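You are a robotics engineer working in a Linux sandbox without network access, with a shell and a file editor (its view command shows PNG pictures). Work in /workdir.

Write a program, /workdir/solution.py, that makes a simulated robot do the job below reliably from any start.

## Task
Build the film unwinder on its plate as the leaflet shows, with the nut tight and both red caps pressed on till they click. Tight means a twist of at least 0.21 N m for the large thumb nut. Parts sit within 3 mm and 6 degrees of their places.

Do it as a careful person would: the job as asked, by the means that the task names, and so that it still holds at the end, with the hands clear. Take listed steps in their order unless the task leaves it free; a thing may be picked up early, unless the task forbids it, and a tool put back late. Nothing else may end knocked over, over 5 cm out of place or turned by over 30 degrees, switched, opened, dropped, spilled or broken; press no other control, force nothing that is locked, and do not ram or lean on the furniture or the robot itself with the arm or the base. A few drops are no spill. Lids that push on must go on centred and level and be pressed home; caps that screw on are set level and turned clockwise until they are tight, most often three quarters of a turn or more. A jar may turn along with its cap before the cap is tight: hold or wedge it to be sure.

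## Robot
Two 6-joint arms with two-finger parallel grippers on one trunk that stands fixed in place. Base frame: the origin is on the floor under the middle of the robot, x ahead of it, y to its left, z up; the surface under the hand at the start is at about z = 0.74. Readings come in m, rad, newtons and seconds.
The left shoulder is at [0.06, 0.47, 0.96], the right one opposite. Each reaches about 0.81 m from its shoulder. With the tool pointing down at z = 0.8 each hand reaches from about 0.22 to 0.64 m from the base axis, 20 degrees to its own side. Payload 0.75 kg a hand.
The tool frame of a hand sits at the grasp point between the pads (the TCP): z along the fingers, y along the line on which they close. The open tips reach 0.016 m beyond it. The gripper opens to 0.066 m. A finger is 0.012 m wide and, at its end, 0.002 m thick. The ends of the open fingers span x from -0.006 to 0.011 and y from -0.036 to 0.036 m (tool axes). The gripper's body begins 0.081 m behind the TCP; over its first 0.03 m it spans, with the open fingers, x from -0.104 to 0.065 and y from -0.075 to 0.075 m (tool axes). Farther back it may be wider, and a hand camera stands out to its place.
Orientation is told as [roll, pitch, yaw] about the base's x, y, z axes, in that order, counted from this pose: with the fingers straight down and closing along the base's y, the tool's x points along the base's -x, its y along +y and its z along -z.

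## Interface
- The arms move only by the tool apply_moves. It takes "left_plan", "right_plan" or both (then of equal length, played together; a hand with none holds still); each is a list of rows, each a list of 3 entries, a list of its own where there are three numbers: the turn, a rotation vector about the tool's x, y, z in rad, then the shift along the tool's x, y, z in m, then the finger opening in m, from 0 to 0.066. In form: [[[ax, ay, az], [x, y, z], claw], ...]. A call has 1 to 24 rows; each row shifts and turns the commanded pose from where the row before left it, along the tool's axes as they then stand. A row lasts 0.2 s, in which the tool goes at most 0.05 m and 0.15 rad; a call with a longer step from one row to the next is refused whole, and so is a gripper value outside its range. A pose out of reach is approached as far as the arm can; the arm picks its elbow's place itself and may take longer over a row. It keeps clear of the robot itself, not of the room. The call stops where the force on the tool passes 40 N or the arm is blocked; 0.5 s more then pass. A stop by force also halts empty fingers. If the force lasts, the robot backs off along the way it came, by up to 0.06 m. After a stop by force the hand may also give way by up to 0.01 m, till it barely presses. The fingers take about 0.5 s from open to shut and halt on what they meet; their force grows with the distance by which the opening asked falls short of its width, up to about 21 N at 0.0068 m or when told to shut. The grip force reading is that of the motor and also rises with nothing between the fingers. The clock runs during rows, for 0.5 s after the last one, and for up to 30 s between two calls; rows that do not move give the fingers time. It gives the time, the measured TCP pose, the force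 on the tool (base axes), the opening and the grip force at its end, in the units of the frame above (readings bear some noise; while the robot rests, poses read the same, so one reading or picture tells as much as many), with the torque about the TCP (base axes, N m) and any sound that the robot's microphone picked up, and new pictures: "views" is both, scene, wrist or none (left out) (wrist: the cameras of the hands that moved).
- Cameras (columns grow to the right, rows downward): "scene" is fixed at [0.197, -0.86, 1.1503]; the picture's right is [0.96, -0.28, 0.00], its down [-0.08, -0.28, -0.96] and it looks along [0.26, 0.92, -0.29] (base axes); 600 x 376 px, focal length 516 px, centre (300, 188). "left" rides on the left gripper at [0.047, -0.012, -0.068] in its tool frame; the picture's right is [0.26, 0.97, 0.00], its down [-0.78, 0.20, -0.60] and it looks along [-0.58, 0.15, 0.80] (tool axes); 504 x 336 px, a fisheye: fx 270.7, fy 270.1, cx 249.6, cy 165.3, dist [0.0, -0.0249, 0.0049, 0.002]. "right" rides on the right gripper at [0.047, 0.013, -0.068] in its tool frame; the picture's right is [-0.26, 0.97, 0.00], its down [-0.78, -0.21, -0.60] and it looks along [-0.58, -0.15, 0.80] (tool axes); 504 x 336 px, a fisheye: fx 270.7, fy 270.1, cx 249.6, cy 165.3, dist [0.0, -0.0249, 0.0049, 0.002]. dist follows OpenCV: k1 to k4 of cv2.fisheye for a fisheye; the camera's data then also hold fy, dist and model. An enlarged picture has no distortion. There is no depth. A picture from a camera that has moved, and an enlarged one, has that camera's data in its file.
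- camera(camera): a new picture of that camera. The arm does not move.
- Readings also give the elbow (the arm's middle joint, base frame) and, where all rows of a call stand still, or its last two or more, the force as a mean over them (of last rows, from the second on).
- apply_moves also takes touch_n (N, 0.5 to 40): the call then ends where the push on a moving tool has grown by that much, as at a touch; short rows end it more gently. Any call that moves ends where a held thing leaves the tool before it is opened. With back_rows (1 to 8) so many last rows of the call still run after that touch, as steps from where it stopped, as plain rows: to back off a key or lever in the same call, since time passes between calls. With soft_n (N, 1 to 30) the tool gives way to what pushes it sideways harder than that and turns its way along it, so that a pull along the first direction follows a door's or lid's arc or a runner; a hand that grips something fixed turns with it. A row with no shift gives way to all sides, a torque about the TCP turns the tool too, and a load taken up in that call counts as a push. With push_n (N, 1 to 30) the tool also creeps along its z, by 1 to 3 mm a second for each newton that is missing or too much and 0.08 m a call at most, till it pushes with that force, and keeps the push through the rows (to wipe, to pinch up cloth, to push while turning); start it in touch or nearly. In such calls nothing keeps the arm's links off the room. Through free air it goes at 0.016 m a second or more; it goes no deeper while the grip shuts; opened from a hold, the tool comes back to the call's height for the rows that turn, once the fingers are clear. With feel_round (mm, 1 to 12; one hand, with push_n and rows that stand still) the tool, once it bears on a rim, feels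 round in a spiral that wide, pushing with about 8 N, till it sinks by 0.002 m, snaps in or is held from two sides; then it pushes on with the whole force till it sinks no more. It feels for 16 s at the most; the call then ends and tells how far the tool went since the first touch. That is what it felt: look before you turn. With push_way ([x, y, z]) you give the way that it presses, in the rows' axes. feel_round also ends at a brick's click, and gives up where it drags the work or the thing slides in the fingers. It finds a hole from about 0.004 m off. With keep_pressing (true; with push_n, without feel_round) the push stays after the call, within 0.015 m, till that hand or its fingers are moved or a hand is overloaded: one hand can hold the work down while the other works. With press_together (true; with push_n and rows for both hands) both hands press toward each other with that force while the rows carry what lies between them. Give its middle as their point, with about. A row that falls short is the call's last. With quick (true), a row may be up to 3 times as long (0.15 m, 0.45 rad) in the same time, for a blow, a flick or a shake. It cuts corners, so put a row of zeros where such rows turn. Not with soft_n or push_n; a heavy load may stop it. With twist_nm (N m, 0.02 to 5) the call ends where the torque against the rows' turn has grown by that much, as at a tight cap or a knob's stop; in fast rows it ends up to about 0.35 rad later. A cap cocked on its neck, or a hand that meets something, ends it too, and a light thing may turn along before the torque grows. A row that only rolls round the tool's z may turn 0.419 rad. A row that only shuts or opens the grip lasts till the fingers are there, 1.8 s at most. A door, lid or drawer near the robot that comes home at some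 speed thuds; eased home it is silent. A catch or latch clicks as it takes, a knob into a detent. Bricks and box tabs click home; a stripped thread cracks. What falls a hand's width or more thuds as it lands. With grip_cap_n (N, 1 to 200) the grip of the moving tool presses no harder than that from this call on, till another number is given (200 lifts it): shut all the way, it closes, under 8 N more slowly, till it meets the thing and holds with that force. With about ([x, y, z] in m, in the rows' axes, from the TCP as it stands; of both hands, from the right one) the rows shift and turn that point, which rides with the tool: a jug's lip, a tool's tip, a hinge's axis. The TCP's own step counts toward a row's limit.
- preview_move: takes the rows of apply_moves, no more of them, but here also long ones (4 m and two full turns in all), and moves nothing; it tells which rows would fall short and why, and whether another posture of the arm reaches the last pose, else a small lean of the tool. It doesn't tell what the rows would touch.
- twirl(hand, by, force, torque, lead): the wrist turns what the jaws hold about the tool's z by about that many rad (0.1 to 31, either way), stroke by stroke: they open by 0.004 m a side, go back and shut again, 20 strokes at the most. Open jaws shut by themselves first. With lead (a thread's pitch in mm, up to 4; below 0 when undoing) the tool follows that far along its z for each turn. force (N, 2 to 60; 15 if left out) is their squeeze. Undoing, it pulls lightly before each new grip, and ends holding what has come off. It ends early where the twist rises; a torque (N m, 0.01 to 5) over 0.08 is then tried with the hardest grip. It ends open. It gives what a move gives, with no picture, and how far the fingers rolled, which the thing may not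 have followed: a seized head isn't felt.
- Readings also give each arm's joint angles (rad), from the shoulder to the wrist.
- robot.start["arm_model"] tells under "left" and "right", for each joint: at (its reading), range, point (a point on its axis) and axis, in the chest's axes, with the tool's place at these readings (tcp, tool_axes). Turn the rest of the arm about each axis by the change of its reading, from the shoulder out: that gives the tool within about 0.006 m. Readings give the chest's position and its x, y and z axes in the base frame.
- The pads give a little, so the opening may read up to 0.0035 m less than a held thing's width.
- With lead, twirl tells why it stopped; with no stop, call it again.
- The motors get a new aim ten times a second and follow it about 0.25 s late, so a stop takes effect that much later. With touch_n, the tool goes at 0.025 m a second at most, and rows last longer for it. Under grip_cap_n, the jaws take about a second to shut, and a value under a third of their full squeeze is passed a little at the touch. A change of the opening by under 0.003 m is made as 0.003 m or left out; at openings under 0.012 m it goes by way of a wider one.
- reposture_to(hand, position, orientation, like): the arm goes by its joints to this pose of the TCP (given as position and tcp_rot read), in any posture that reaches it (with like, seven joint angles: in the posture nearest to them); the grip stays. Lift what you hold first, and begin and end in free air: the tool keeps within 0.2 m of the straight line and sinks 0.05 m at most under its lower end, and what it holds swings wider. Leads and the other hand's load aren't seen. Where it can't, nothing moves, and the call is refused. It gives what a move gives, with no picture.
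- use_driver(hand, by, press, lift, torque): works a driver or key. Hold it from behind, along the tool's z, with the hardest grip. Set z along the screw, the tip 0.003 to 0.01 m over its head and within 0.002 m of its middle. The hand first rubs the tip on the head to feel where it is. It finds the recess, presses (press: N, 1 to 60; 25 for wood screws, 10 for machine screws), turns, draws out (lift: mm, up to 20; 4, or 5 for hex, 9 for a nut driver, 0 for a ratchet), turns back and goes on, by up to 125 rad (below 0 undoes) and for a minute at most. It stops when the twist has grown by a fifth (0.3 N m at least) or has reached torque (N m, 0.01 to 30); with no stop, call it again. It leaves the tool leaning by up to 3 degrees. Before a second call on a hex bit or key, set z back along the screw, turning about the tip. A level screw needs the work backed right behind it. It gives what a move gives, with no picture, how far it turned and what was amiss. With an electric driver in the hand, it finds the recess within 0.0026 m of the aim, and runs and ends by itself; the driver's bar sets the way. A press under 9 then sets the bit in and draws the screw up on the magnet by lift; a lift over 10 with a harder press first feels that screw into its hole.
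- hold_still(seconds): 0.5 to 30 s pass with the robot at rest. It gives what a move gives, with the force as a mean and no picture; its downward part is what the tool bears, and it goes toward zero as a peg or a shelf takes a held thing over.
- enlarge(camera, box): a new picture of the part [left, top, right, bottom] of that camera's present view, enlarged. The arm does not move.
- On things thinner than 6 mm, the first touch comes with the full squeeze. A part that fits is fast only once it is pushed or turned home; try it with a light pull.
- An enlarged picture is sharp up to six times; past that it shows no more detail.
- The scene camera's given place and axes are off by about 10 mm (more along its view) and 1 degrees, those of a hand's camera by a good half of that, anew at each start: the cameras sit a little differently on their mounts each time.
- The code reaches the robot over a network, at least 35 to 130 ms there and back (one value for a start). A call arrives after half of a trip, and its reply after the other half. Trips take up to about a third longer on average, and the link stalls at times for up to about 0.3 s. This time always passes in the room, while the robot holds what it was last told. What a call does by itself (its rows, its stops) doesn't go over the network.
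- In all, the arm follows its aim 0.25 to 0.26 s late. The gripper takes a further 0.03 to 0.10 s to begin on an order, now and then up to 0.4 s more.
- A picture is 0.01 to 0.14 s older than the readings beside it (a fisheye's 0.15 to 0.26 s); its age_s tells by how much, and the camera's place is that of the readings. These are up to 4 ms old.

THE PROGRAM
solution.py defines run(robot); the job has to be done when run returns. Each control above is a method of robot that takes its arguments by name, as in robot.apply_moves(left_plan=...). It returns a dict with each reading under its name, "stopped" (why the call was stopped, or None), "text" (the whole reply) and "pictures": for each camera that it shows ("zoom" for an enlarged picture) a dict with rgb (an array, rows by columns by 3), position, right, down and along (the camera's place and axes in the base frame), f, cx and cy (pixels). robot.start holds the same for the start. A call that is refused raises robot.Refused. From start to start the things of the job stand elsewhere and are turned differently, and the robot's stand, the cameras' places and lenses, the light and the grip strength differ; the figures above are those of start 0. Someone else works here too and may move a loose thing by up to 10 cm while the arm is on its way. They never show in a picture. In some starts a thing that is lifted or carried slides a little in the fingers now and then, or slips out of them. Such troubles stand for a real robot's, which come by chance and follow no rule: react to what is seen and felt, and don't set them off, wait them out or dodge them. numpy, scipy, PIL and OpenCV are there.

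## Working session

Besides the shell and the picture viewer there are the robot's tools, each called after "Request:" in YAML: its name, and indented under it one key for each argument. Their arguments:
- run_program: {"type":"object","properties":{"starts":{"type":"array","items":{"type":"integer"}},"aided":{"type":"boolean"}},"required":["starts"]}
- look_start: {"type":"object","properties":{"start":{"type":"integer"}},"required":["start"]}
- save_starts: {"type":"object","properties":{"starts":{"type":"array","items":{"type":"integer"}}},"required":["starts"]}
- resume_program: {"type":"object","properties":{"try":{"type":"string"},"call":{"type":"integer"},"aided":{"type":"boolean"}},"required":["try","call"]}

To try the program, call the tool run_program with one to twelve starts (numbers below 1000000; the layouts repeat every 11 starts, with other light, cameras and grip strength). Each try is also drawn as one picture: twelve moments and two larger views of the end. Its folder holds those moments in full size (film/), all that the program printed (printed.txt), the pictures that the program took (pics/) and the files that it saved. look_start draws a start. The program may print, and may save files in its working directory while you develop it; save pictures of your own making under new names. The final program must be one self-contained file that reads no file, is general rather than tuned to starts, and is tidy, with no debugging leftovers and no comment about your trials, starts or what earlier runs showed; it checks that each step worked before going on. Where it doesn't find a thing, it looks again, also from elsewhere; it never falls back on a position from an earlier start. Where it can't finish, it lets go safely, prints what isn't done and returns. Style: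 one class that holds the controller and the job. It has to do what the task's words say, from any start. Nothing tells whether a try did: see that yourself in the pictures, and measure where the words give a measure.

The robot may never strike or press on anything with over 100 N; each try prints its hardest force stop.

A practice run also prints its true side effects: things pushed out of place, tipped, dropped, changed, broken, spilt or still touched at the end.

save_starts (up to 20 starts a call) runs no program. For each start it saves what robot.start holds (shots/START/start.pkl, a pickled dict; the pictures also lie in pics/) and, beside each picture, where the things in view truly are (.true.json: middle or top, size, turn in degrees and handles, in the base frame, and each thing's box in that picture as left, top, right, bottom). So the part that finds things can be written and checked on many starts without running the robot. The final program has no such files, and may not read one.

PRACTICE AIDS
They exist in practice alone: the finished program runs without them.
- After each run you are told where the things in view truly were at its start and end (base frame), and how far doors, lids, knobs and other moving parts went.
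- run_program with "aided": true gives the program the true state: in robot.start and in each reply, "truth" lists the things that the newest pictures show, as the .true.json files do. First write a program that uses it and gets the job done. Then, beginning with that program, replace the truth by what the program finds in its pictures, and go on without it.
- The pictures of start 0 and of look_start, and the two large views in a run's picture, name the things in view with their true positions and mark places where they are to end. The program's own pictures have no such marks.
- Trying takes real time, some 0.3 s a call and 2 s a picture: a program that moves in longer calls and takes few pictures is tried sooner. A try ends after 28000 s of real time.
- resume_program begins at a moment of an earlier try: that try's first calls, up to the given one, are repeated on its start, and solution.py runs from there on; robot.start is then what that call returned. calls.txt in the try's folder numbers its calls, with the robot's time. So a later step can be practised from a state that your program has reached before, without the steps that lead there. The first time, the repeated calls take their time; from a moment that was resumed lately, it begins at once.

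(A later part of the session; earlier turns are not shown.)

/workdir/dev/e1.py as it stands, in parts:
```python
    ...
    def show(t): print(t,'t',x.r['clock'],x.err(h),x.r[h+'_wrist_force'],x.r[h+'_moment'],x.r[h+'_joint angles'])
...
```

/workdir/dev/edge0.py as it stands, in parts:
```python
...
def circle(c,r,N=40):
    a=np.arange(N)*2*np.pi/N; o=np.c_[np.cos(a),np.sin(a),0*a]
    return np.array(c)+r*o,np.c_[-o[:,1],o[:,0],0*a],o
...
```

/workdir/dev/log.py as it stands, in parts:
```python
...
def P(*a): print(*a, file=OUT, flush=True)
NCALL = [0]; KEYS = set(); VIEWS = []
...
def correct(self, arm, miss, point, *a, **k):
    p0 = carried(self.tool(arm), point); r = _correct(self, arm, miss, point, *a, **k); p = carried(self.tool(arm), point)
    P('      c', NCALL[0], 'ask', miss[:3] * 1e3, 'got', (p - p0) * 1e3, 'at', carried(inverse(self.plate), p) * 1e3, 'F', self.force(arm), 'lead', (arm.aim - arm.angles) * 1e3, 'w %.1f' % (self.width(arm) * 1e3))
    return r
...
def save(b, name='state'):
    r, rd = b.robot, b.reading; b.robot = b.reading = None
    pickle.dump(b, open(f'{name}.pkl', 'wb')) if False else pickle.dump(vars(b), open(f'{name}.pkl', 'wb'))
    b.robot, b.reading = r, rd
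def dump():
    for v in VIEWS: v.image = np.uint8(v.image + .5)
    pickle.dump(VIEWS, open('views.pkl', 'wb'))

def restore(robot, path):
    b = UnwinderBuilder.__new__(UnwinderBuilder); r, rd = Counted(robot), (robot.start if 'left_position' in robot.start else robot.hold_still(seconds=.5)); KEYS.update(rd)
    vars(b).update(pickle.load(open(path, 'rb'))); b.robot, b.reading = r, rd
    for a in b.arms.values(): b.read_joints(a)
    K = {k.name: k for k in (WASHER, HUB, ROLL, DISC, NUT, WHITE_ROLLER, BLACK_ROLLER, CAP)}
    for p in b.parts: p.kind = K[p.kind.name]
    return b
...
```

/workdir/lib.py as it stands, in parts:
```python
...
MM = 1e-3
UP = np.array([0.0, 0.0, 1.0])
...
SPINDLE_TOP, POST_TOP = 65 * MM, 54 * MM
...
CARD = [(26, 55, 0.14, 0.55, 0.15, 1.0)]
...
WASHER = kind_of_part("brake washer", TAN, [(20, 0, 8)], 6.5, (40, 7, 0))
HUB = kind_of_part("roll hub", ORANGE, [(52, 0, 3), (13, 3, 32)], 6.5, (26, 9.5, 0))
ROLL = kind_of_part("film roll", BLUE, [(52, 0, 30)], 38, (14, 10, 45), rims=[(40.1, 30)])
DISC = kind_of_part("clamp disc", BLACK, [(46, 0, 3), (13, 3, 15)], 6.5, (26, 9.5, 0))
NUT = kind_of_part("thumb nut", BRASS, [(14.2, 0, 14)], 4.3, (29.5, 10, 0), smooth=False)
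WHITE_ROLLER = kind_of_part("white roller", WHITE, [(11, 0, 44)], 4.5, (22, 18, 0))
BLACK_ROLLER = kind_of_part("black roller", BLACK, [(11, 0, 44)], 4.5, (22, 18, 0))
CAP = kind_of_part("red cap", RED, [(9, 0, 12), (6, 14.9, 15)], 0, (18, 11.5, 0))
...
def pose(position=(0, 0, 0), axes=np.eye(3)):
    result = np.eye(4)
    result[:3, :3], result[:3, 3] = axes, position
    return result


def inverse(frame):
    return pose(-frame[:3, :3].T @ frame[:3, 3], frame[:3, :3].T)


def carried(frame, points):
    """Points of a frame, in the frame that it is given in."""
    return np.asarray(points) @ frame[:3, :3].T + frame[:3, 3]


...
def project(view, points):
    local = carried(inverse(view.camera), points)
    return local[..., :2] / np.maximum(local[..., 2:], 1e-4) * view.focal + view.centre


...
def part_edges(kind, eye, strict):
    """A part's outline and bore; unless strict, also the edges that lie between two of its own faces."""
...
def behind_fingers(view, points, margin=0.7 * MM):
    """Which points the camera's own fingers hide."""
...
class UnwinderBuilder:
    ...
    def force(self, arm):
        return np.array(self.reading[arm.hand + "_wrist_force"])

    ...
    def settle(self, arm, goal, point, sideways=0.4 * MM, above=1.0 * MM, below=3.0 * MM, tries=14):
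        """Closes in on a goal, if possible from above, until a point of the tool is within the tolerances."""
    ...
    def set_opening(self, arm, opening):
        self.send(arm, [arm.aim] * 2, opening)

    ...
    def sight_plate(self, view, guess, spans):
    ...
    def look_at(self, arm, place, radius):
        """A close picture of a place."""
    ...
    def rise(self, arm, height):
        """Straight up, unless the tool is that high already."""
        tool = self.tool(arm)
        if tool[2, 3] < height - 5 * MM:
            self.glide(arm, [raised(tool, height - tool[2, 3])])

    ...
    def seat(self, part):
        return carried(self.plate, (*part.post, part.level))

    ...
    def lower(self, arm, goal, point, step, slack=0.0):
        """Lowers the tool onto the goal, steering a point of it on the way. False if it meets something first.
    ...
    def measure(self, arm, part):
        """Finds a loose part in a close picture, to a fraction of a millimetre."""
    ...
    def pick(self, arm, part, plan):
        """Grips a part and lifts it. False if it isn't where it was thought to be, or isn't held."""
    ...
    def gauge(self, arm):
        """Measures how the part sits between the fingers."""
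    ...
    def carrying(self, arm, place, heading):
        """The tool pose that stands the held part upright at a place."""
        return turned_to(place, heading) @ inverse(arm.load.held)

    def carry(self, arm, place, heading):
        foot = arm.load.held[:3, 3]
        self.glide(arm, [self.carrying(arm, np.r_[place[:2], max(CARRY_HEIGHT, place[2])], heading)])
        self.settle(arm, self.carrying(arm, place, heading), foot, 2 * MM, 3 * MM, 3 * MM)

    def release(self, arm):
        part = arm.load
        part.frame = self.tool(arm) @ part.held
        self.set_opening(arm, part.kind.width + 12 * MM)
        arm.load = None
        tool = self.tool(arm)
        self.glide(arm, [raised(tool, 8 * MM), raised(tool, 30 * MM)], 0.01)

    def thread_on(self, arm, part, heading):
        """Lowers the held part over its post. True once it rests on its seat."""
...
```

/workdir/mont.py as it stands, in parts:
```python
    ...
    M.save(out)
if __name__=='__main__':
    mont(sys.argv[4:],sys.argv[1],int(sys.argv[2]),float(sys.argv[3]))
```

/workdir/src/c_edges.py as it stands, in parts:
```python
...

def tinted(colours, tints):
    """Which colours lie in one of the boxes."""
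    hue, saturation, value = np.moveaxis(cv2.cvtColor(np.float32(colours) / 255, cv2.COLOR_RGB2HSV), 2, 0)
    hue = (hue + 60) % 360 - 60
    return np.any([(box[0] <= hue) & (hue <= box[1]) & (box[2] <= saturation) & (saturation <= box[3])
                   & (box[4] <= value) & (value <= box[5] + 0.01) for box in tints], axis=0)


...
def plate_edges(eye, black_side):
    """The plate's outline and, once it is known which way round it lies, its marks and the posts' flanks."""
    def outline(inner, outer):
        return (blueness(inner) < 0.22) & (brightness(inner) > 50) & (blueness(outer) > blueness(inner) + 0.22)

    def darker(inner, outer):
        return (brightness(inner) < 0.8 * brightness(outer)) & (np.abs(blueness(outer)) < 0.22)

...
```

```bash
cd /workdir && cat dev/log.py dev/j1.py dev/j2.py; echo ------; cat dev/j3.py; cat make.sh
```

```text
import pickle, time, traceback
np.set_printoptions(linewidth=220, suppress=True, precision=1)
OUT = open('log.txt', 'w')
def P(*a): print(*a, file=OUT, flush=True)
NCALL = [0]; KEYS = set(); VIEWS = []
class Counted:
    def __init__(s, r): s.r = r; s.start = r.start; KEYS.update(r.start)
    def __getattr__(s, n):
        f = getattr(s.r, n)
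        def g(**k):
            NCALL[0] += 1
            out = f(**k)
            new = [x for x in out if x not in KEYS and not any(w in x for w in ('joints allow', 'mean force', 'times; it'))]
            if new or out.get('stopped'): P('   !!', NCALL[0], n, {x: out[x] for x in new}, out.get('stopped'))
            return out
        return g
def traced(name, show=None):
    f = getattr(UnwinderBuilder, name)
    def g(self, *a, **k):
        n0 = NCALL[0]; r = f(self, *a, **k)
        P(f'[{n0}-{NCALL[0]} t={self.reading["clock"]:.0f}] {name}', r if isinstance(r, (bool, np.bool_, float, str)) else '', show(self, r, *a, **k) if show else '')
        return r
    setattr(UnwinderBuilder, name, g)
_correct = UnwinderBuilder.correct
def correct(self, arm, miss, point, *a, **k):
    p0 = carried(self.tool(arm), point); r = _correct(self, arm, miss, point, *a, **k); p = carried(self.tool(arm), point)
    P('      c', NCALL[0], 'ask', miss[:3] * 1e3, 'got', (p - p0) * 1e3, 'at', carried(inverse(self.plate), p) * 1e3, 'F', self.force(arm), 'lead', (arm.aim - arm.angles) * 1e3, 'w %.1f' % (self.width(arm) * 1e3))
    return r
UnwinderBuilder.correct = correct
_look = UnwinderBuilder.look
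def look(self, arm, box):
    v = _look(self, arm, box); v.call = NCALL[0]; VIEWS.append(v); return v
UnwinderBuilder.look = look
_fit_part = fit_part
def fit_part(view, kind, guess, *a, **k):
    f = _fit_part(view, kind, guess, *a, **k); view.fit = (kind.name, guess, f.frame)
    P('    fit', kind.name, 'share %.2f n %d' % (f.share, f.count), 'moved', gap(f.frame, guess) * 1e3, 'tilt', f.frame[:2, 2] * 1e3); return f
_fit_plate = UnwinderBuilder.fit_plate
def fit_plate(self, view, guess, spans):
    f = _fit_plate(self, view, guess, spans); P('    plate', view.arm.hand, 'share %.2f n %d' % (f.share, f.count), 'moved', gap(f.frame, guess) * 1e3); return f
UnwinderBuilder.fit_plate = fit_plate
traced('settle', lambda s, r, arm, goal, point, *a, **k: s.miss(arm, goal, point) * 1e3)
traced('lower', lambda s, r, arm, goal, point, *a, **k: s.miss(arm, goal, point) * 1e3)
traced('plan', lambda s, r, part: (part.kind.name, {k: (np.round(v, 2) if isinstance(v, float) else v) for k, v in vars(r).items() if k != 'headings'}))
traced('take_stock', lambda s, r, *a: [(p.kind.name, None if p.frame is None else np.round(p.frame[:3, 3] * 1e3).tolist()) for p in s.parts])
traced('pick', lambda s, r, arm, *a: 'width %.1f' % (s.width(arm) * 1e3))
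for n in ('thread_on', 'release', 'gauge', 'measure', 'survey'): traced(n)
def save(b, name='state'):
    r, rd = b.robot, b.reading; b.robot = b.reading = None
    pickle.dump(b, open(f'{name}.pkl', 'wb')) if False else pickle.dump(vars(b), open(f'{name}.pkl', 'wb'))
    b.robot, b.reading = r, rd
def dump():
    for v in VIEWS: v.image = np.uint8(v.image + .5)
    pickle.dump(VIEWS, open('views.pkl', 'wb'))

def restore(robot, path):
    b = UnwinderBuilder.__new__(UnwinderBuilder); r, rd = Counted(robot), (robot.start if 'left_position' in robot.start else robot.hold_still(seconds=.5)); KEYS.update(rd)
    vars(b).update(pickle.load(open(path, 'rb'))); b.robot, b.reading = r, rd
    for a in b.arms.values(): b.read_joints(a)
    K = {k.name: k for k in (WASHER, HUB, ROLL, DISC, NUT, WHITE_ROLLER, BLACK_ROLLER, CAP)}
    for p in b.parts: p.kind = K[p.kind.name]
    return b
_glide = UnwinderBuilder.glide
def glide(self, arm, goals, *a, **k):
    w0 = arm.way.copy(); l0 = arm.aim - arm.angles; r = _glide(self, arm, goals, *a, **k)
    P('      g', NCALL[0], arm.hand[0], 'miss', self.miss(arm, goals[-1], (0, 0, 0)) * 1e3, 'way', w0.astype(int), arm.way.astype(int), 'lead', l0 * 1e3, (arm.aim - arm.angles) * 1e3, 'q3 %.2f' % arm.angles[2])
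    return r
UnwinderBuilder.glide = glide
def run(robot):
    b = UnwinderBuilder(Counted(robot))
    try:
        b.survey(); save(b, 'survey')
        for part in b.parts[:4]:
            plan = b.plan(part); arm = b.arms[plan.hand]
            if plan.stop is not None:
                if not b.pick(arm, part, plan): return
                b.carry(arm, plan.stop + .012 * UP, plan.leaving); b.gauge(arm); b.lower(arm, b.carrying(arm, plan.stop - .004 * UP, plan.leaving), part.held[:3, 3], .004); b.release(arm)
                part.frame = pose(plan.stop)
                plan = b.plan(part); arm = b.arms[plan.hand]
            if not b.pick(arm, part, plan): return
            if not b.thread_on(arm, part, plan.leaving): return
            b.release(arm); part.fitted = True
            b.measure(arm, part); P('on plate', carried(inverse(b.plate), part.frame[:3, 3]) * 1e3)
            save(b, f'after{NCALL[0]}')
    except Exception: P(traceback.format_exc())
    finally: dump()
def run(robot):
    b = restore(robot, '/workdir/runs/016_start3/after42.pkl')
    try:
        part = b.parts[4]; arm = b.arms['right']; part.frame = b.tool(arm) @ part.held
        grip = grip_pose(NUT, .3, 0); hi, lo = 1.7, -.05; place = b.seat(part) + .007 * UP
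        def at(h, dz=0): return turned_to(place + dz * UP, h) @ grip
        def rec(tag):
            f = b.tool(arm) @ inverse(grip); M = np.array(b.reading[arm.hand + '_moment'])
            P('   ', tag, NCALL[0], carried(inverse(b.plate), f[:3, 3]) * 1e3, 'h %.2f' % bearing(f[:3, 0]), 'F', b.force(arm), 'Mz %.2f roll %.2f' % (M[2], -M @ b.tool(arm)[:3, 2]), 'lead', (arm.aim - arm.angles) * 1e3, 'w %.1f' % (b.width(arm) * 1e3))
            return -M @ b.tool(arm)[:3, 2]
        def arc(a, z, dz=0): return b.glide(arm, [at(h, dz) for h in np.linspace(a, z, int(abs(a - z) / .098) + 2)[1:]])
        h0 = 1.35
        for k in range(30):
            if place[2] - b.seat(part)[2] > .0012:
                arc(h0, lo, -.001); rec('turned')
            else:
                for h in np.arange(h0, lo, -.1)[1:]:
                    b.follow(arm, [b.joints_for(arm, at(h), arm.angles)])
                    if rec('step') > .4: save(b, f'tight{NCALL[0]}'); return
            b.set_opening(arm, .044); rec('open')
            arc(lo, hi); rec('back'); h0 = hi
            b.settle(arm, at(hi), (0, 0, TIP_Z), .0025, .004, .004, 3)
            v = b.look_at(arm, place + .007 * UP, .03)
            f = fit_part(v, NUT, pose(place), [.001, .001, .003, .01, .01, .001], .004, lambda p: behind_fingers(v, p)); P('nut', k, carried(inverse(b.plate), f.frame[:3, 3]) * 1e3)
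            place[2] = f.frame[2, 3]
            b.set_opening(arm, .02); rec('shut'); save(b, f'after{NCALL[0]}')
    except Exception: P(traceback.format_exc())
    finally: dump()
------
def run(robot):
    b = restore(robot, '/workdir/runs/012_start3/after262.pkl')
    arm = b.arms['right']
    g = turned_to(carried(b.plate, (0, .035, .11)), 1.35) @ grip_pose(NUT, .3, 0)
    b.glide(arm, [g])
    def step(d, n=1):
        q = arm.angles.copy(); p = b.tool(arm)[:3, 3]
        b.send(arm, [arm.aim + np.array(d) * 1e-3 * (k + 1) / n for k in range(n)]); q1 = arm.angles.copy(); p1 = b.tool(arm)[:3, 3]; b.wait(.7)
        P(d, n, 'dq', (q1 - q) * 1e3, 'later', (arm.angles - q1) * 1e3, 'dp', (p1 - p) * 1e3, 'lead', (arm.aim - arm.angles) * 1e3, b.force(arm))
    for n in (1, 3):
        for d in (5, 5, 5, -35, -5, -5, -5, 35, 5, 5): step([0, d, 0, 0, 0, 0], n)
    for d in (8, 8, -8, -8, -8, -8, 8, 8, 8): step([0, 0, d, 0, 0, 0])
    for d in (-35, -8, -8): step([0, d, 0, 0, 0, 0])
    for d in (8, 8, -8, -8, -8, -8, 8, 8, 8): step([0, 0, d, 0, 0, 0])
    for i in range(14):
        aim = arm.aim + np.array([0, .017, -.04, 0, .02, 0]); ok = b.send(arm, [aim]); t, a, p = forward(arm, arm.angles)
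        P(aim * 1e3, arm.angles * 1e3, np.linalg.norm(p[4] - arm.shoulder) * 1e3, t[:3, 3] * 1e3)
        if not ok: break
#!/bin/bash
cd /workdir; cat src/*.py > lib.py; cp lib.py solution.py; for d in "$@"; do cat dev/$d.py >> solution.py; done; python3 -m py_compile solution.py
```

```bash
cd /workdir && wc -l runs/018_start3/log.txt && ls runs/018_start3 | head -50 && grep 'step\|nut \|!!' runs/018_start3/log.txt | grep -v 'stops so far.: ...1, the hardest at 40 N.} None' | tail -70 | cut -c1-220
```

```text
425 runs/018_start3/log.txt
after100.pkl
after107.pkl
after114.pkl
after13.pkl
after137.pkl
after161.pkl
after184.pkl
after19.pkl
after207.pkl
after231.pkl
after25.pkl
after31.pkl
after37.pkl
after43.pkl
after49.pkl
after55.pkl
after6.pkl
after61.pkl
after67.pkl
after73.pkl
after79.pkl
after85.pkl
after92.pkl
calls.txt
film
film.png
log.txt
pics
printed.txt
solution.py
tight248.pkl
views.pkl
   !! 211 apply_moves {'stops so far': '1, the hardest at 40 N'} None
    step 211 [-0.1 35.6 58.5] h 1.31 F [4.6 4.7 4.3] Mz 0.10 roll 0.01 lead [  4.2 -24.3  11.2 -12.4 -30.8  27. ] w 29.0
   !! 212 apply_moves {'stops so far': '1, the hardest at 40 N'} None
    step 212 [ 0.1 35.6 58.5] h 1.20 F [3.9 3.4 4.2] Mz 0.12 roll 0.05 lead [  3.8 -21.4   8.4 -13.2 -28.5  28.6] w 29.0
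   !! 213 apply_moves {'stops so far': '1, the hardest at 40 N'} None
    step 213 [ 0.2 35.6 58.5] h 1.10 F [7.7 5.6 1.7] Mz 0.09 roll -0.02 lead [  2.9 -18.1  -1.5 -12.6 -18.1  26.1] w 29.0
   !! 214 apply_moves {'stops so far': '1, the hardest at 40 N'} None
    step 214 [ 0.4 35.5 58.2] h 1.00 F [ 2.4  0.8 10.2] Mz 0.07 roll 0.02 lead [  1.   12.7  -8.2  -6.8 -10.2  19.4] w 29.0
   !! 215 apply_moves {'stops so far': '1, the hardest at 40 N'} None
    step 215 [ 0.4 35.5 58.2] h 0.90 F [-4.7 -5.7  8.7] Mz 0.06 roll 0.05 lead [ 1.4 17.1 -9.4 -8.3 -8.7 19.7] w 29.0
   !! 216 apply_moves {'stops so far': '1, the hardest at 40 N'} None
    step 216 [ 0.4 35.7 58.1] h 0.80 F [-9.9 -9.8  7. ] Mz 0.04 roll -0.02 lead [  1.   19.2  -6.   -8.2 -11.1  17.7] w 29.0
   !! 217 apply_moves {'stops so far': '1, the hardest at 40 N'} None
    step 217 [ 0.6 35.6 58.1] h 0.70 F [-11.5 -12.4   9.2] Mz 0.00 roll -0.05 lead [ 0.4 22.3 -5.  -6.1 -5.7 18.1] w 29.0
   !! 218 apply_moves {'stops so far': '1, the hardest at 40 N'} None
    step 218 [ 0.7 35.4 58. ] h 0.60 F [-18.3 -19.8   7.7] Mz 0.04 roll 0.00 lead [  1.4  26.8 -15.2  -7.9  -2.3  23.2] w 29.0
   !! 219 apply_moves {'stops so far': '1, the hardest at 40 N'} None
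    step 219 [ 0.8 35.3 58. ] h 0.50 F [-17.2 -19.    8.7] Mz 0.06 roll 0.01 lead [  1.6  30.1 -15.1  -6.2  -1.3  22.1] w 29.0
   !! 220 apply_moves {'stops so far': '1, the hardest at 40 N'} None
    step 220 [ 1.1 35.3 57.9] h 0.40 F [-17.6 -19.3   9. ] Mz 0.02 roll -0.02 lead [ 2.1 30.3 -8.7 -4.9 -5.8 18. ] w 29.0
   !! 221 apply_moves {'stops so far': '1, the hardest at 40 N'} None
    step 221 [ 1.2 35.3 57.8] h 0.31 F [-15.1 -18.4  10.3] Mz 0.07 roll 0.05 lead [  2.9  34.4 -11.1  -3.   -0.9  22.8] w 29.0
   !! 222 apply_moves {'stops so far': '1, the hardest at 40 N'} None
    step 222 [ 0.7 35.2 57.9] h 0.20 F [-14.4 -17.3   9.9] Mz 0.07 roll 0.08 lead [  3.1  41.8 -19.8  -0.3   8.1  20.1] w 29.0
   !! 223 apply_moves {'stops so far': '1, the hardest at 40 N'} None
    step 223 [ 0.7 35.  57.8] h 0.10 F [-13.3 -16.7  10.3] Mz 0.08 roll 0.02 lead [  3.6  44.6 -19.    0.8   7.4  18.2] w 29.0
   !! 224 apply_moves {'stops so far': '1, the hardest at 40 N'} None
    step 224 [ 1.2 35.1 57.6] h -0.00 F [-13.9 -18.1  12.4] Mz 0.12 roll 0.08 lead [  3.5  44.1 -12.6   4.9   2.9  17.7] w 29.0
   !! 225 apply_moves {'stops so far': '1, the hardest at 40 N'} None
   !! 226 apply_moves {'stops so far': '1, the hardest at 40 N'} None
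   !! 227 apply_moves {'stops so far': '1, the hardest at 40 N'} None
   !! 228 apply_moves {'stops so far': '1, the hardest at 40 N'} None
   !! 229 hold_still {'stops so far': '1, the hardest at 40 N'} None
    fit thumb nut share 0.99 n 71 moved [-0.2 -0.1 -0.5  0.4 -0.8  0. ] tilt [-0.8 -0.4]
nut 22 [-0.2 34.9 55.3]
   !! 231 apply_moves {'stops so far': '1, the hardest at 40 N'} None
   !! 232 apply_moves {'stops so far': '1, the hardest at 40 N'} None
    step 232 [-0.4 35.2 57.8] h 1.60 F [16.2 13.9 -2.6] Mz 0.12 roll -0.01 lead [  2.2 -24.1  -4.5  -8.7  -4.4  18.2] w 28.3
   !! 233 apply_moves {'stops so far': '1, the hardest at 40 N'} None
    step 233 [-0.2 35.2 57.7] h 1.50 F [13.1 11.4 -0.4] Mz 0.09 roll -0.07 lead [  2.6 -26.    1.1 -10.6 -13.1  22. ] w 28.3
   !! 234 apply_moves {'stops so far': '1, the hardest at 40 N'} None
    step 234 [-0.1 35.3 57.6] h 1.39 F [11.5  9.6  0.5] Mz 0.10 roll -0.06 lead [  1.5 -21.3  -2.6  -8.5 -11.3  13.3] w 28.3
   !! 235 apply_moves {'stops so far': '1, the hardest at 40 N'} None
    step 235 [ 0.  35.3 57.6] h 1.31 F [9.  8.2 1.5] Mz 0.06 roll 0.02 lead [  1.8 -23.1  -3.2 -10.7 -12.6  25.8] w 28.3
   !! 236 apply_moves {'stops so far': '1, the hardest at 40 N'} None
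    step 236 [-0.1 35.2 57.7] h 1.20 F [ 9.1  8.1 -0.3] Mz 0.10 roll 0.05 lead [  2.  -22.1  -5.4 -12.4 -13.2  31.4] w 28.3
   !! 237 apply_moves {'stops so far': '1, the hardest at 40 N'} None
    step 237 [ 0.  35.2 57.6] h 1.10 F [7.5 6.6 0.1] Mz 0.09 roll 0.05 lead [  1.7 -23.2  -5.2 -11.8 -15.7  30.7] w 28.3
   !! 238 apply_moves {'stops so far': '1, the hardest at 40 N'} None
    step 238 [ 0.2 35.5 57.6] h 1.00 F [8.1 7.3 0.9] Mz 0.24 roll 0.13 lead [ -0.4 -21.9  -8.2  -5.8 -12.9  26.4] w 28.3
   !! 239 apply_moves {'stops so far': '1, the hardest at 40 N'} None
    step 239 [ 0.5 35.9 57.3] h 0.91 F [ 1.2  1.2 10.8] Mz 0.31 roll 0.29 lead [-1.4  9.1 -9.4 -3.7 -9.1 35.5] w 28.5
   !! 240 apply_moves {'stops so far': '1, the hardest at 40 N'} None
    step 240 [ 0.5 35.7 57.2] h 0.81 F [-4.  -3.5  5. ] Mz 0.27 roll 0.30 lead [ -0.1  12.5 -10.3  -9.7  -1.2  50.3] w 28.3
   !! 241 apply_moves {'stops so far': '1, the hardest at 40 N'} None
    step 241 [ 0.4 35.2 57.3] h 0.70 F [-13.1 -13.   -0.2] Mz 0.33 roll 0.33 lead [  0.4  18.7 -24.6 -10.    5.6  46.8] w 28.3
   !! 242 apply_moves {'stops so far': '1, the hardest at 40 N'} None
    step 242 [ 0.6 35.3 57.2] h 0.60 F [-13.7 -15.3   0.4] Mz 0.40 roll 0.32 lead [ -0.5  21.5 -24.   -5.6   5.3  40.8] w 28.5
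   !! 243 apply_moves {'stops so far': '1, the hardest at 40 N'} None
    step 243 [ 1.2 35.7 57.4] h 0.50 F [-12.9 -13.    0.5] Mz 0.36 roll 0.33 lead [  1.   24.9 -24.6  -8.3  10.1  46.4] w 28.8
   !! 244 apply_moves {'stops so far': '1, the hardest at 40 N'} None
    step 244 [ 2.2 35.8 57.5] h 0.39 F [-10.2 -12.2   1.8] Mz 0.34 roll 0.25 lead [  0.2  26.6 -23.    1.1  15.6  34.7] w 29.0
   !! 245 apply_moves {'stops so far': '1, the hardest at 40 N'} None
    step 245 [ 1.3 35.3 57.4] h 0.30 F [ -8.4 -12.3   2.3] Mz 0.28 roll 0.22 lead [  4.1  30.8 -24.2  -6.8  20.   36.3] w 29.2
   !! 246 apply_moves {'stops so far': '1, the hardest at 40 N'} None
    step 246 [ 1.4 35.  57.2] h 0.19 F [ -8.9 -11.9   4. ] Mz 0.18 roll 0.09 lead [ 3.4 26.4 -9.8 -0.4  7.2 23.7] w 28.8
   !! 247 apply_moves {'stops so far': '1, the hardest at 40 N'} None
    step 247 [ 1.1 34.9 57. ] h 0.11 F [ -9.5 -12.7   4. ] Mz 0.25 roll 0.16 lead [  4.4  29.8 -11.7   1.5  10.4  31.2] w 28.3
   !! 248 apply_moves {'stops so far': '1, the hardest at 40 N'} None
    step 248 [ 1.4 34.8 56.7] h 0.01 F [ -9.6 -13.8   5. ] Mz 0.53 roll 0.43 lead [  5.6  32.3 -12.8   3.9  13.6  43.4] w 28.3
```

```bash
cd /workdir && cat runs/018_start3/printed.txt | head -30; tail -8 runs/018_start3/calls.txt | cut -c1-300; grep '^nut ' runs/018_start3/log.txt
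```

```text
545 649.3 s apply_moves
546 650.1 s apply_moves
547 650.9 s apply_moves
548 651.7 s apply_moves
549 652.5 s apply_moves
550 653.3 s apply_moves
551 654.1 s apply_moves
552 655.0 s apply_moves
nut 0 [ 2.4 33.1 63.7]
nut 1 [-0.1 34.8 62.7]
nut 2 [-0.2 34.7 62.5]
nut 3 [-0.1 34.8 62. ]
nut 4 [-0.2 34.9 61.6]
nut 5 [ 0.  34.9 61.3]
nut 6 [-0.1 34.8 60.9]
nut 7 [-0.3 34.8 60.8]
nut 8 [-0.1 34.9 60.3]
nut 9 [-0.2 34.8 60.1]
nut 10 [-0.3 34.9 59.7]
nut 11 [-0.  34.8 59.2]
nut 12 [-0.3 34.8 58.9]
nut 13 [-0.2 34.8 58.5]
nut 14 [-0.1 34.8 58.2]
nut 15 [-0.1 34.9 57.8]
nut 16 [-0.1 34.8 57.5]
nut 17 [-0.1 34.8 57.2]
nut 18 [-0.  34.8 56.8]
nut 19 [-0.3 34.9 56.6]
nut 20 [ 0.  34.9 56.5]
nut 21 [-0.1 34.7 55.8]
nut 22 [-0.2 34.9 55.3]
```

View /workdir/runs/018_start3/film.png

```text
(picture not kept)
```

```bash
cd /workdir && sed -i "s/for w in ('joints allow', 'mean force', 'times; it')/for w in ('joints allow', 'mean force', 'times; it', 'stops so far')/" dev/log.py && cat > dev/j4.py <<'EOF'
def run(robot):
    b = restore(robot, '/workdir/runs/018_start3/tight248.pkl')
    try:
        arm = b.arms['right']; nut = b.parts[4]
        b.set_opening(arm, .044); arm.load = None; nut.fitted = True; nut.frame = pose(b.seat(nut))
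        b.rise(arm, .9)
        for part in b.parts[5:8]:
            plan = b.plan(part); arm = b.arms[plan.hand]
            if plan.stop is not None:
                if not b.pick(arm, part, plan): return
                b.carry(arm, plan.stop + .012 * UP, plan.leaving); b.gauge(arm); b.lower(arm, b.carrying(arm, plan.stop - .004 * UP, plan.leaving), part.held[:3, 3], .004); b.release(arm)
                part.frame = pose(plan.stop)
                plan = b.plan(part); arm = b.arms[plan.hand]
            if not b.pick(arm, part, plan): return
            save(b, f'picked{NCALL[0]}')
            if part.kind is CAP:
                def over(level): return b.carrying(arm, carried(b.plate, (*part.post, level)), plan.leaving)
                b.carry(arm, carried(b.plate, (*part.post, POST_TOP + 10 * MM)), plan.leaving)
                b.sight_plate(b.look_at(arm, b.plate[:3, 3], 0.13), b.plate, (8, 4, 3))
                b.gauge(arm); foot = part.held[:3, 3]
                b.settle(arm, over(POST_TOP + 5 * MM), foot, 1.0 * MM, 2 * MM, 4 * MM)
                save(b, f'hover{NCALL[0]}')
                b.lower(arm, over(.040), foot, 2 * MM, .2 * MM)
                save(b, f'touch{NCALL[0]}')
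                for k in range(16):
                    b.correct(arm, np.r_[0, 0, -1.5 * MM, 0, 0, 0], foot)
                    P(b.reading['text'] if k in (0,) else '')
                    if b.force(arm)[2] > 30: break
                b.gauge(arm)
                b.release(arm); b.measure(arm, part); P('on plate', carried(inverse(b.plate), part.frame[:3, 3]) * 1e3)
                return
            if not b.thread_on(arm, part, plan.leaving): return
            b.release(arm); part.fitted = True
            b.measure(arm, part); P('on plate', carried(inverse(b.plate), part.frame[:3, 3]) * 1e3)
            save(b, f'after{NCALL[0]}')
    except Exception: P(traceback.format_exc())
    finally: dump()
EOF
./make.sh log j4
```

```text
(no output)
```

Request:
resume_program:
  try: "018_start3"
  call: 552

```text
start 3: the program ran to its end; ended at 679 s after 24 calls; force stops 1, the hardest at 40 N; side effects: uw roller1 is still touched; picture: runs/019_start3/film.png
truly, at the start (base frame, m): brake washer middle [0.608, -0.057, 0.744], turned 115.0 degrees; roll hub middle [0.324, -0.199, 0.756], turned -88.0 degrees; guard film roll middle [0.321, 0.086, 0.755], turned -180.0 degrees; clamp disc middle [0.291, -0.048, 0.747], turned 150.0 degrees; black guide roller middle [0.466, -0.212, 0.762], turned -1.0 degrees; white guide roller middle [0.606, -0.289, 0.762], turned 0.0 degrees; large thumb nut middle [0.592, -0.167, 0.747], turned -163.0 degrees; red end cap middle [0.55, 0.15, 0.747], turned 108.0 degrees; red end cap middle [0.507, 0.143, 0.747], turned 77.0 degrees; yellow lead middle [0.326, 0.229, 0.743]; yellow plug middle [0.451, 0.207, 0.746], turned 90.0 degrees; yellow plug middle [0.451, 0.251, 0.746], turned 90.0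 degrees; red tape gun middle [0.409, -0.371, 0.769], turned 10.0 degrees; blue lead middle [0.326, 0.317, 0.743]; blue plug middle [0.451, 0.295, 0.746], turned 90.0 degrees; blue plug middle [0.451, 0.339, 0.746], turned 90.0 degrees
truly, at the end (base frame, m): roll hub middle [0.48, -0.019, 0.772], turned -154.0 degrees; guard film roll middle [0.48, -0.019, 0.774], turned 161.0 degrees; clamp disc middle [0.48, -0.02, 0.796], turned 132.0 degrees; black guide roller middle [0.466, -0.212, 0.762], turned -1.0 degrees; white guide roller middle [0.512, -0.116, 0.836], turned 18.0 degrees; large thumb nut middle [0.48, -0.02, 0.81], turned 78.0 degrees; red end cap middle [0.55, 0.15, 0.747], turned 108.0 degrees; red end cap middle [0.507, 0.143, 0.747], turned 77.0 degrees; unwinder leaflet middle [0.76, -0.117, 0.873], turned -92.0 degrees; blue lead middle [0.326, 0.317, 0.743]; red lead middle [0.326, 0.405, 0.743]; red tape gun middle [0.409, -0.371, 0.769], turned 10.0 degrees; yellow lead middle [0.326, 0.229, 0.743]; blue plug middle [0.451, 0.339, 0.746], turned 90.0 degrees; red plug middle [0.451, 0.383, 0.746], turned 90.0 degrees; blue plug middle [0.451, 0.295, 0.746], turned 90.0 degrees
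truly, parts that move: brown carton left top flap turns from 90 (shut) to 0 (open) degrees: 0 at the start, 0 to 0 on the way, 0 at the end
```

```bash
cd /workdir && cut -c1-230 runs/019_start3/log.txt
```

```text
      g 2 r miss [ 1.7 -0.7 -1.1 -5.7 -6.1 -9.3] way [ 1  1 -1 -1  1  1] [ 1 -1 -1  1  1 -1] lead [ 3.2 20.4 -9.8  5.5  7.  11.6] [  3.4 -26.5 -15.4  -0.4  10.7  12.1] q3 0.71
[2-2 t=658] plan  ('white roller', {'hand': 'right', 'lean': np.float64(0.08), 'side': 0, 'cost': np.float64(0.07), 'taking': np.float64(0.3), 'leaving': np.float64(0.6), 'stop': None})
      g 3 r miss [ -1.4  -3.1  -4.3 -14.3   3.6  -1.2] way [ 1 -1 -1  1  1 -1] [-1  1 -1  1  1 -1] lead [  3.4 -26.5 -15.4  -0.4  10.7  12.1] [ -0.9   6.9   8.3 -13.4  -0.4  11.2] q3 0.90
      g 4 r miss [-0.7 -1.3 -2.8 -4.1 -6.1 -2.8] way [-1  1 -1  1  1 -1] [-1  1  1 -1 -1  1] lead [ -0.9   6.9   8.3 -13.4  -0.4  11.2] [ -0.7   1.3  37.1 -20.3 -25.2  17.6] q3 0.95
      c 5 ask [-0.5 -1.1 -7. ] got [ -2.3  -2.3 -10.3] at [ 123.8 -233.4   58.5] F [2.6 0.9 2.4] lead [ -0.6   5.6  25.8 -17.8 -18.9  19.3] w 38.4
[4-5 t=662] settle True [ 1.7  0.9 -0.5  3.1 -6.5 -3.7]
    fit white roller share 0.99 n 142 moved [ 0.5 -2.7 -1.4  0.8  4.2 -0. ] tilt [ 4.2 -0.8]
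    fit white roller share 0.99 n 142 moved [ 6.5 -0.7 -1.4  0.8  4.2 -0. ] tilt [ 4.2 -0.8]
[5-7 t=663] measure True 
      c 8 ask [ 2.2 -1.3 -5.9] got [ 0.1 -0.1 -8.1] at [ 123.4 -233.7   49.4] F [-7.7 -1.9  1.8] lead [ -4.    0.8  25.9 -12.4 -25.1  14.9] w 38.4
      c 9 ask [ 2.1 -1.2  0. ] got [ 2.9 -0.3 -2.4] at [ 126.3 -234.    47. ] F [1.8 1.3 2.4] lead [ -5.6  -0.3  19.4 -10.9 -10.5   9.9] w 38.4
[7-9 t=665] settle True [-0.3 -1.1  1.5  0.8  3.5 -1.3]
      c 10 ask [-0.2 -0.7 -6. ] got [-0.6 -1.  -6.9] at [ 125.6 -235.    40.1] F [-13.5  -3.1   1.8] lead [ -3.    3.1  21.1 -17.6 -13.3  16.7] w 38.4
      c 11 ask [ 0.2 -0.1 -6. ] got [ 1.4 -0.8 -5.8] at [ 127.  -235.9   34.2] F [-1.  -1.2  3.5] lead [  1.7   4.4  23.8 -16.9 -12.   13.3] w 38.4
      c 12 ask [-0.6  0.4 -6. ] got [-0.6  0.5 -6.7] at [ 126.4 -235.4   27.6] F [ 0.7 -0.7  2.6] lead [  0.8   0.7  31.1 -10.8 -18.5   9.1] w 38.4
      c 13 ask [-0.2  0.1 -5.5] got [-1.9 -0.1 -7.7] at [ 124.5 -235.5   19.9] F [2.1 0.8 3.3] lead [-0.2  9.3 15.9 -9.3 -6.6  9.1] w 38.4
      c 14 ask [ 0.9  0.2 -2. ] got [ 0.1  0.4 -3.4] at [ 124.6 -235.1   16.5] F [-14.8  -4.1   1.9] lead [ -3.7   6.8   8.2 -14.3  -8.2  15.2] w 38.4
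[9-14 t=669] lower True [ 1.4 -0.1  0.  -1.5 -5.  -3.5]
[14-15 t=670] settle True [-0.3  0.8 -0.2 -3.7  0.4 -3.8]
      g 17 r miss [ -1.2  -0.7   5.7  -1.3 -13.1   0.6] way [-1  1 -1 -1 -1 -1] [-1 -1 -1 -1  1 -1] lead [ -0.7   5.   10.5 -21.2  -8.   18.9] [  0.5 -57.5  36.1 -15.3 -17.2   9.4] q3 0.89
[2-17 t=673] pick True width 20.5
      g 18 r miss [-0.3  2.7  2.5 -1.   7.6 -4.2] way [-1 -1 -1 -1  1 -1] [ 1  1 -1 -1  1  1] lead [  0.5 -57.5  36.1 -15.3 -17.2   9.4] [  8.   18.  -15.5  -6.7  13.1  19.6] q3 0.94
      c 19 ask [ -0.5   2.1 -12.4] got [-1.3  4.2 -8.3] at [ 32.3 -60.5  72.6] F [3.7 0.5 2.4] lead [ 4.2 22.6 -2.7 -2.6  2.4 19.5] w 20.5
      c 20 ask [ 0.5 -1.2 -5.7] got [-0.9 -1.  -6.9] at [ 31.5 -61.5  65.8] F [-4.  -3.8  1.2] lead [-0.3 18.   2.4 -6.7 -5.1 20.5] w 20.5
[18-20 t=676] settle True [ 1.5 -0.5 -1.8  0.8 -7.3 -1.6]
    plate right share 0.86 n 131 moved [-0.1 -0.6 -0.   2.9  4.1 -0.8]
    fit white roller share 0.59 n 79 moved [-0.2  0.1 -0.   1.7  5.8  0. ] tilt [14.1 -2.3]
[22-24 t=679] gauge False 
[17-24 t=679] thread_on False 
```

View /workdir/runs/019_start3/film.png

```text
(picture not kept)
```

```bash
cd /workdir && cat dev/t_fit.py | head -50; cat mont.py; cat > dev/show.py <<'EOF'
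"""python3 dev/show.py RUN out.png call call ... : overlays of part fits"""
import sys, pickle; sys.path.insert(0, '/workdir')
from lib import *
K = {k.name: k for k in (WASHER, HUB, ROLL, DISC, NUT, WHITE_ROLLER, BLACK_ROLLER, CAP)}
def overlay(v, kind=None, frame=None, size=520):
    im = np.uint8(np.clip(v.image, 0, 255)).copy(); s = size / max(im.shape[:2])
    im = cv2.resize(im, None, fx=s, fy=s, interpolation=cv2.INTER_AREA)
    if kind is None and hasattr(v, 'fit'): kind, frame = K[v.fit[0]], v.fit[2]
    if kind is not None:
        eye = carried(inverse(frame), v.camera[:3, 3])
        for pts, *_ in part_edges(kind, eye, False):
            w = carried(frame, pts); w = w[~behind_fingers(v, w)]
            for p in project(v, w) * s: cv2.circle(im, (int(p[0]), int(p[1])), 1, (0, 255, 0), -1)
    cv2.putText(im, str(getattr(v, 'call', '')), (5, 18), 0, .6, (255, 255, 0), 2)
    out = np.zeros((size, size, 3), np.uint8); out[:im.shape[0], :im.shape[1]] = im
    return out
def sheet(ims, name, cols=3):
    while len(ims) % cols: ims.append(np.zeros_like(ims[0]))
    cv2.imwrite(name, np.vstack([np.hstack(ims[i:i + cols]) for i in range(0, len(ims), cols)])[..., ::-1])
if __name__ == '__main__':
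    V = pickle.load(open(f'/workdir/runs/{sys.argv[1]}/views.pkl', 'rb')); calls = [int(c) for c in sys.argv[3:]]
    ims = [overlay(v, size=520 if len(calls) <= 6 else 400) for v in V if v.call in calls]
    sheet(ims, sys.argv[2], min(len(ims), 3 if len(calls) <= 6 else 4))
EOF
python3 dev/show.py 019_start3 v/a.png 7 22 24
```

```text
import sys; sys.path.insert(0,'/workdir')
import pickle, numpy as np, cv2, glob, time
from lib import *
from mont import mont
np.set_printoptions(linewidth=200,suppress=True,precision=1)
K={'brake washer':WASHER,'roll hub':HUB,'guard film roll':ROLL,'clamp disc':DISC,'large thumb nut':NUT,'white guide roller':WHITE_ROLLER,'black guide roller':BLACK_ROLLER,'red end cap':CAP}
rng=np.random.default_rng(0)
def draw(v,k,fr):
    im=np.uint8(v.image).copy()
    for pts,*_ in part_edges(k,carried(inverse(fr),v.camera[:3,3]),False):
        for p in project(v,carried(fr,pts)): cv2.circle(im,tuple(np.int32(p)),2,(0,255,0),-1)
    return im
res={n:[] for n in K}; ims={n:[] for n in K}
for f in sorted(glob.glob('runs/00[89]_*/views.pkl')):
  views,plate,s,truth=pickle.load(open(f,'rb'))
  if plate is None: continue
  for v in views:
    if v.tag not in K: continue
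    v.image=np.float32(v.image); k=K[v.tag]
    c=find_parts([v],k,(v.truth['centre'][0]-.09,v.truth['centre'][0]+.09,v.truth['centre'][1]-.09,v.truth['centre'][1]+.09))
    P=c[0][1] if c else pose((*v.truth['centre'][:2],TABLE))
    out=[];t=time.time()
    for d in ([0,0],[3,3],[-4,2],[1,-4]):
        g=nudged(P,np.r_[np.array(d)*MM,0,0,0,0])
        fit=fit_part(v,k,g,[.01,.01,.003,.015,.015,.001],.007,lambda p:behind_fingers(v,p))
        out.append(np.r_[(fit.frame[:3,3]-(*v.truth['centre'][:2],TABLE))*1e3,fit.share*100,fit.count,fit.frame[:2,2]*1e3])
    out=np.array(out); res[v.tag].append(f"{f[9:16]} sc {c[0][0] if c else 0:.2f} d {(P[:2,3]-v.truth['centre'][:2])*1e3} {out[0]} spread {np.ptp(out[:,:4],axis=0)} t{(time.time()-t)/4:.2f}")
    ims[v.tag].append(cv2.resize(draw(v,k,fit.frame),(300,300),interpolation=cv2.INTER_AREA))
for n in K: print(n); print('\n'.join(res[n]))
mont([i for n in K for i in ims[n][1:7]],'v/a.png',6,1)
import sys, numpy as np
from PIL import Image, ImageDraw
def mont(files, out, cols=3, scale=1.0, labels=None):
    ims=[Image.open(f).convert('RGB') if isinstance(f,str) else Image.fromarray(f) for f in files]
    ims=[i.resize((int(i.width*scale),int(i.height*scale)),Image.LANCZOS) for i in ims]
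    w=max(i.width for i in ims);h=max(i.height for i in ims)
    rows=(len(ims)+cols-1)//cols
    M=Image.new('RGB',(w*cols,h*rows))
    d=ImageDraw.Draw(M)
    for k,i in enumerate(ims):
        M.paste(i,((k%cols)*w,(k//cols)*h))
        l=labels[k] if labels else (files[k][-28:] if isinstance(files[k],str) else str(k))
        d.text(((k%cols)*w+2,(k//cols)*h+2),l,fill=(255,255,0))
    M.save(out)
if __name__=='__main__':
    mont(sys.argv[4:],sys.argv[1],int(sys.argv[2]),float(sys.argv[3]))
```

View /workdir/v/a.png

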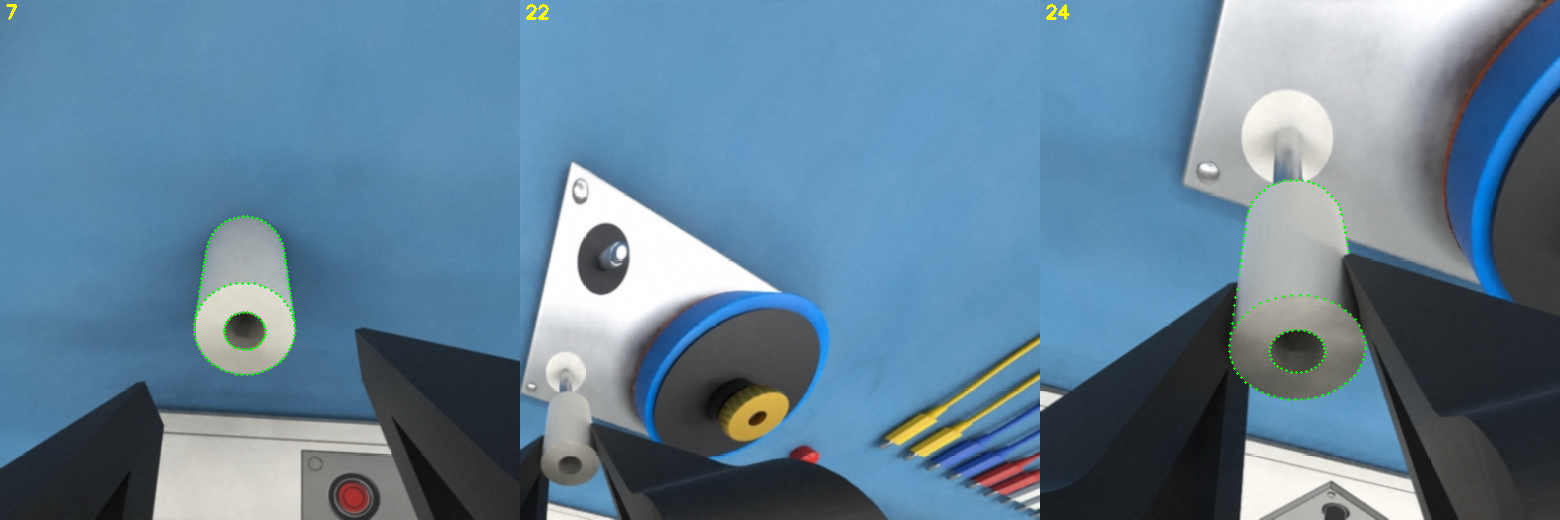

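```bash
cd /workdir && python3 - <<'EOF'
import re
s = open('src/c_edges.py').read()
s = s.replace('''def tinted(colours, tints):
    """Which colours lie in one of the boxes."""''', '''def tinted(colours, tints, light=1.0):
    """Which colours lie in one of the boxes, if they may get as little as that share of the light."""''')
s = s.replace("& (box[4] <= value) &", "& (light * box[4] <= value) &")
s = s.replace('''    def outline(inner, outer):
        return tinted(inner, kind.tints) & ~(strict & tinted(outer, kind.tints))

    def bore(inner, outer):
        return tinted(outer, CARD if kind is ROLL else kind.tints) & (''', '''    light = 1.0 if strict else 0.4

    def outline(inner, outer):
        return tinted(inner, kind.tints, light) & ~(strict & tinted(outer, kind.tints))

    def bore(inner, outer):
        return tinted(outer, CARD if kind is ROLL else kind.tints, light) & (''')
open('src/c_edges.py', 'w').write(s)
EOF
./make.sh log j4
```

```text
(no output)
```

Request:
resume_program:
  try: "018_start3"
  call: 552

```text
start 3: the program ran to its end; ended at 745 s after 100 calls; force stops 0; side effects: uw roller0 is still touched; picture: runs/020_start3/film.png
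truly, at the start (base frame, m): brake washer middle [0.608, -0.057, 0.744], turned 115.0 degrees; roll hub middle [0.324, -0.199, 0.756], turned -88.0 degrees; guard film roll middle [0.321, 0.086, 0.755], turned -180.0 degrees; clamp disc middle [0.291, -0.048, 0.747], turned 150.0 degrees; black guide roller middle [0.466, -0.212, 0.762], turned -1.0 degrees; white guide roller middle [0.606, -0.289, 0.762], turned 0.0 degrees; large thumb nut middle [0.592, -0.167, 0.747], turned -163.0 degrees; red end cap middle [0.55, 0.15, 0.747], turned 108.0 degrees; red end cap middle [0.507, 0.143, 0.747], turned 77.0 degrees; yellow lead middle [0.326, 0.229, 0.743]; yellow plug middle [0.451, 0.207, 0.746], turned 90.0 degrees; yellow plug middle [0.451, 0.251, 0.746], turned 90.0 degrees; red tape gun middle [0.409, -0.371, 0.769], turned 10.0 degrees; blue lead middle [0.326, 0.317, 0.743]; blue plug middle [0.451, 0.295, 0.746], turned 90.0 degrees; blue plug middle [0.451, 0.339, 0.746], turned 90.0 degrees
truly, at the end (base frame, m): roll hub middle [0.48, -0.019, 0.772], turned -154.0 degrees; guard film roll middle [0.48, -0.019, 0.774], turned 161.0 degrees; clamp disc middle [0.48, -0.02, 0.796], turned 132.0 degrees; black guide roller middle [0.448, -0.118, 0.815], turned 7.0 degrees; white guide roller middle [0.514, -0.116, 0.77], turned 18.0 degrees; large thumb nut middle [0.48, -0.02, 0.81], turned 78.0 degrees; red end cap middle [0.55, 0.15, 0.747], turned 108.0 degrees; red end cap middle [0.507, 0.143, 0.747], turned 77.0 degrees; red tape gun middle [0.409, -0.371, 0.769], turned 10.0 degrees; blue lead middle [0.326, 0.317, 0.743]; red lead middle [0.326, 0.405, 0.743]; unwinder leaflet middle [0.76, -0.117, 0.873], turned -92.0 degrees; yellow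 lead middle [0.326, 0.229, 0.743]; blue plug middle [0.451, 0.339, 0.746], turned 90.0 degrees; red plug middle [0.451, 0.383, 0.746], turned 90.0 degrees; blue plug middle [0.451, 0.295, 0.746], turned 90.0 degrees
truly, parts that move: brown carton left top flap turns from 90 (shut) to 0 (open) degrees: 0 at the start, 0 to 0 on the way, 0 at the end
```

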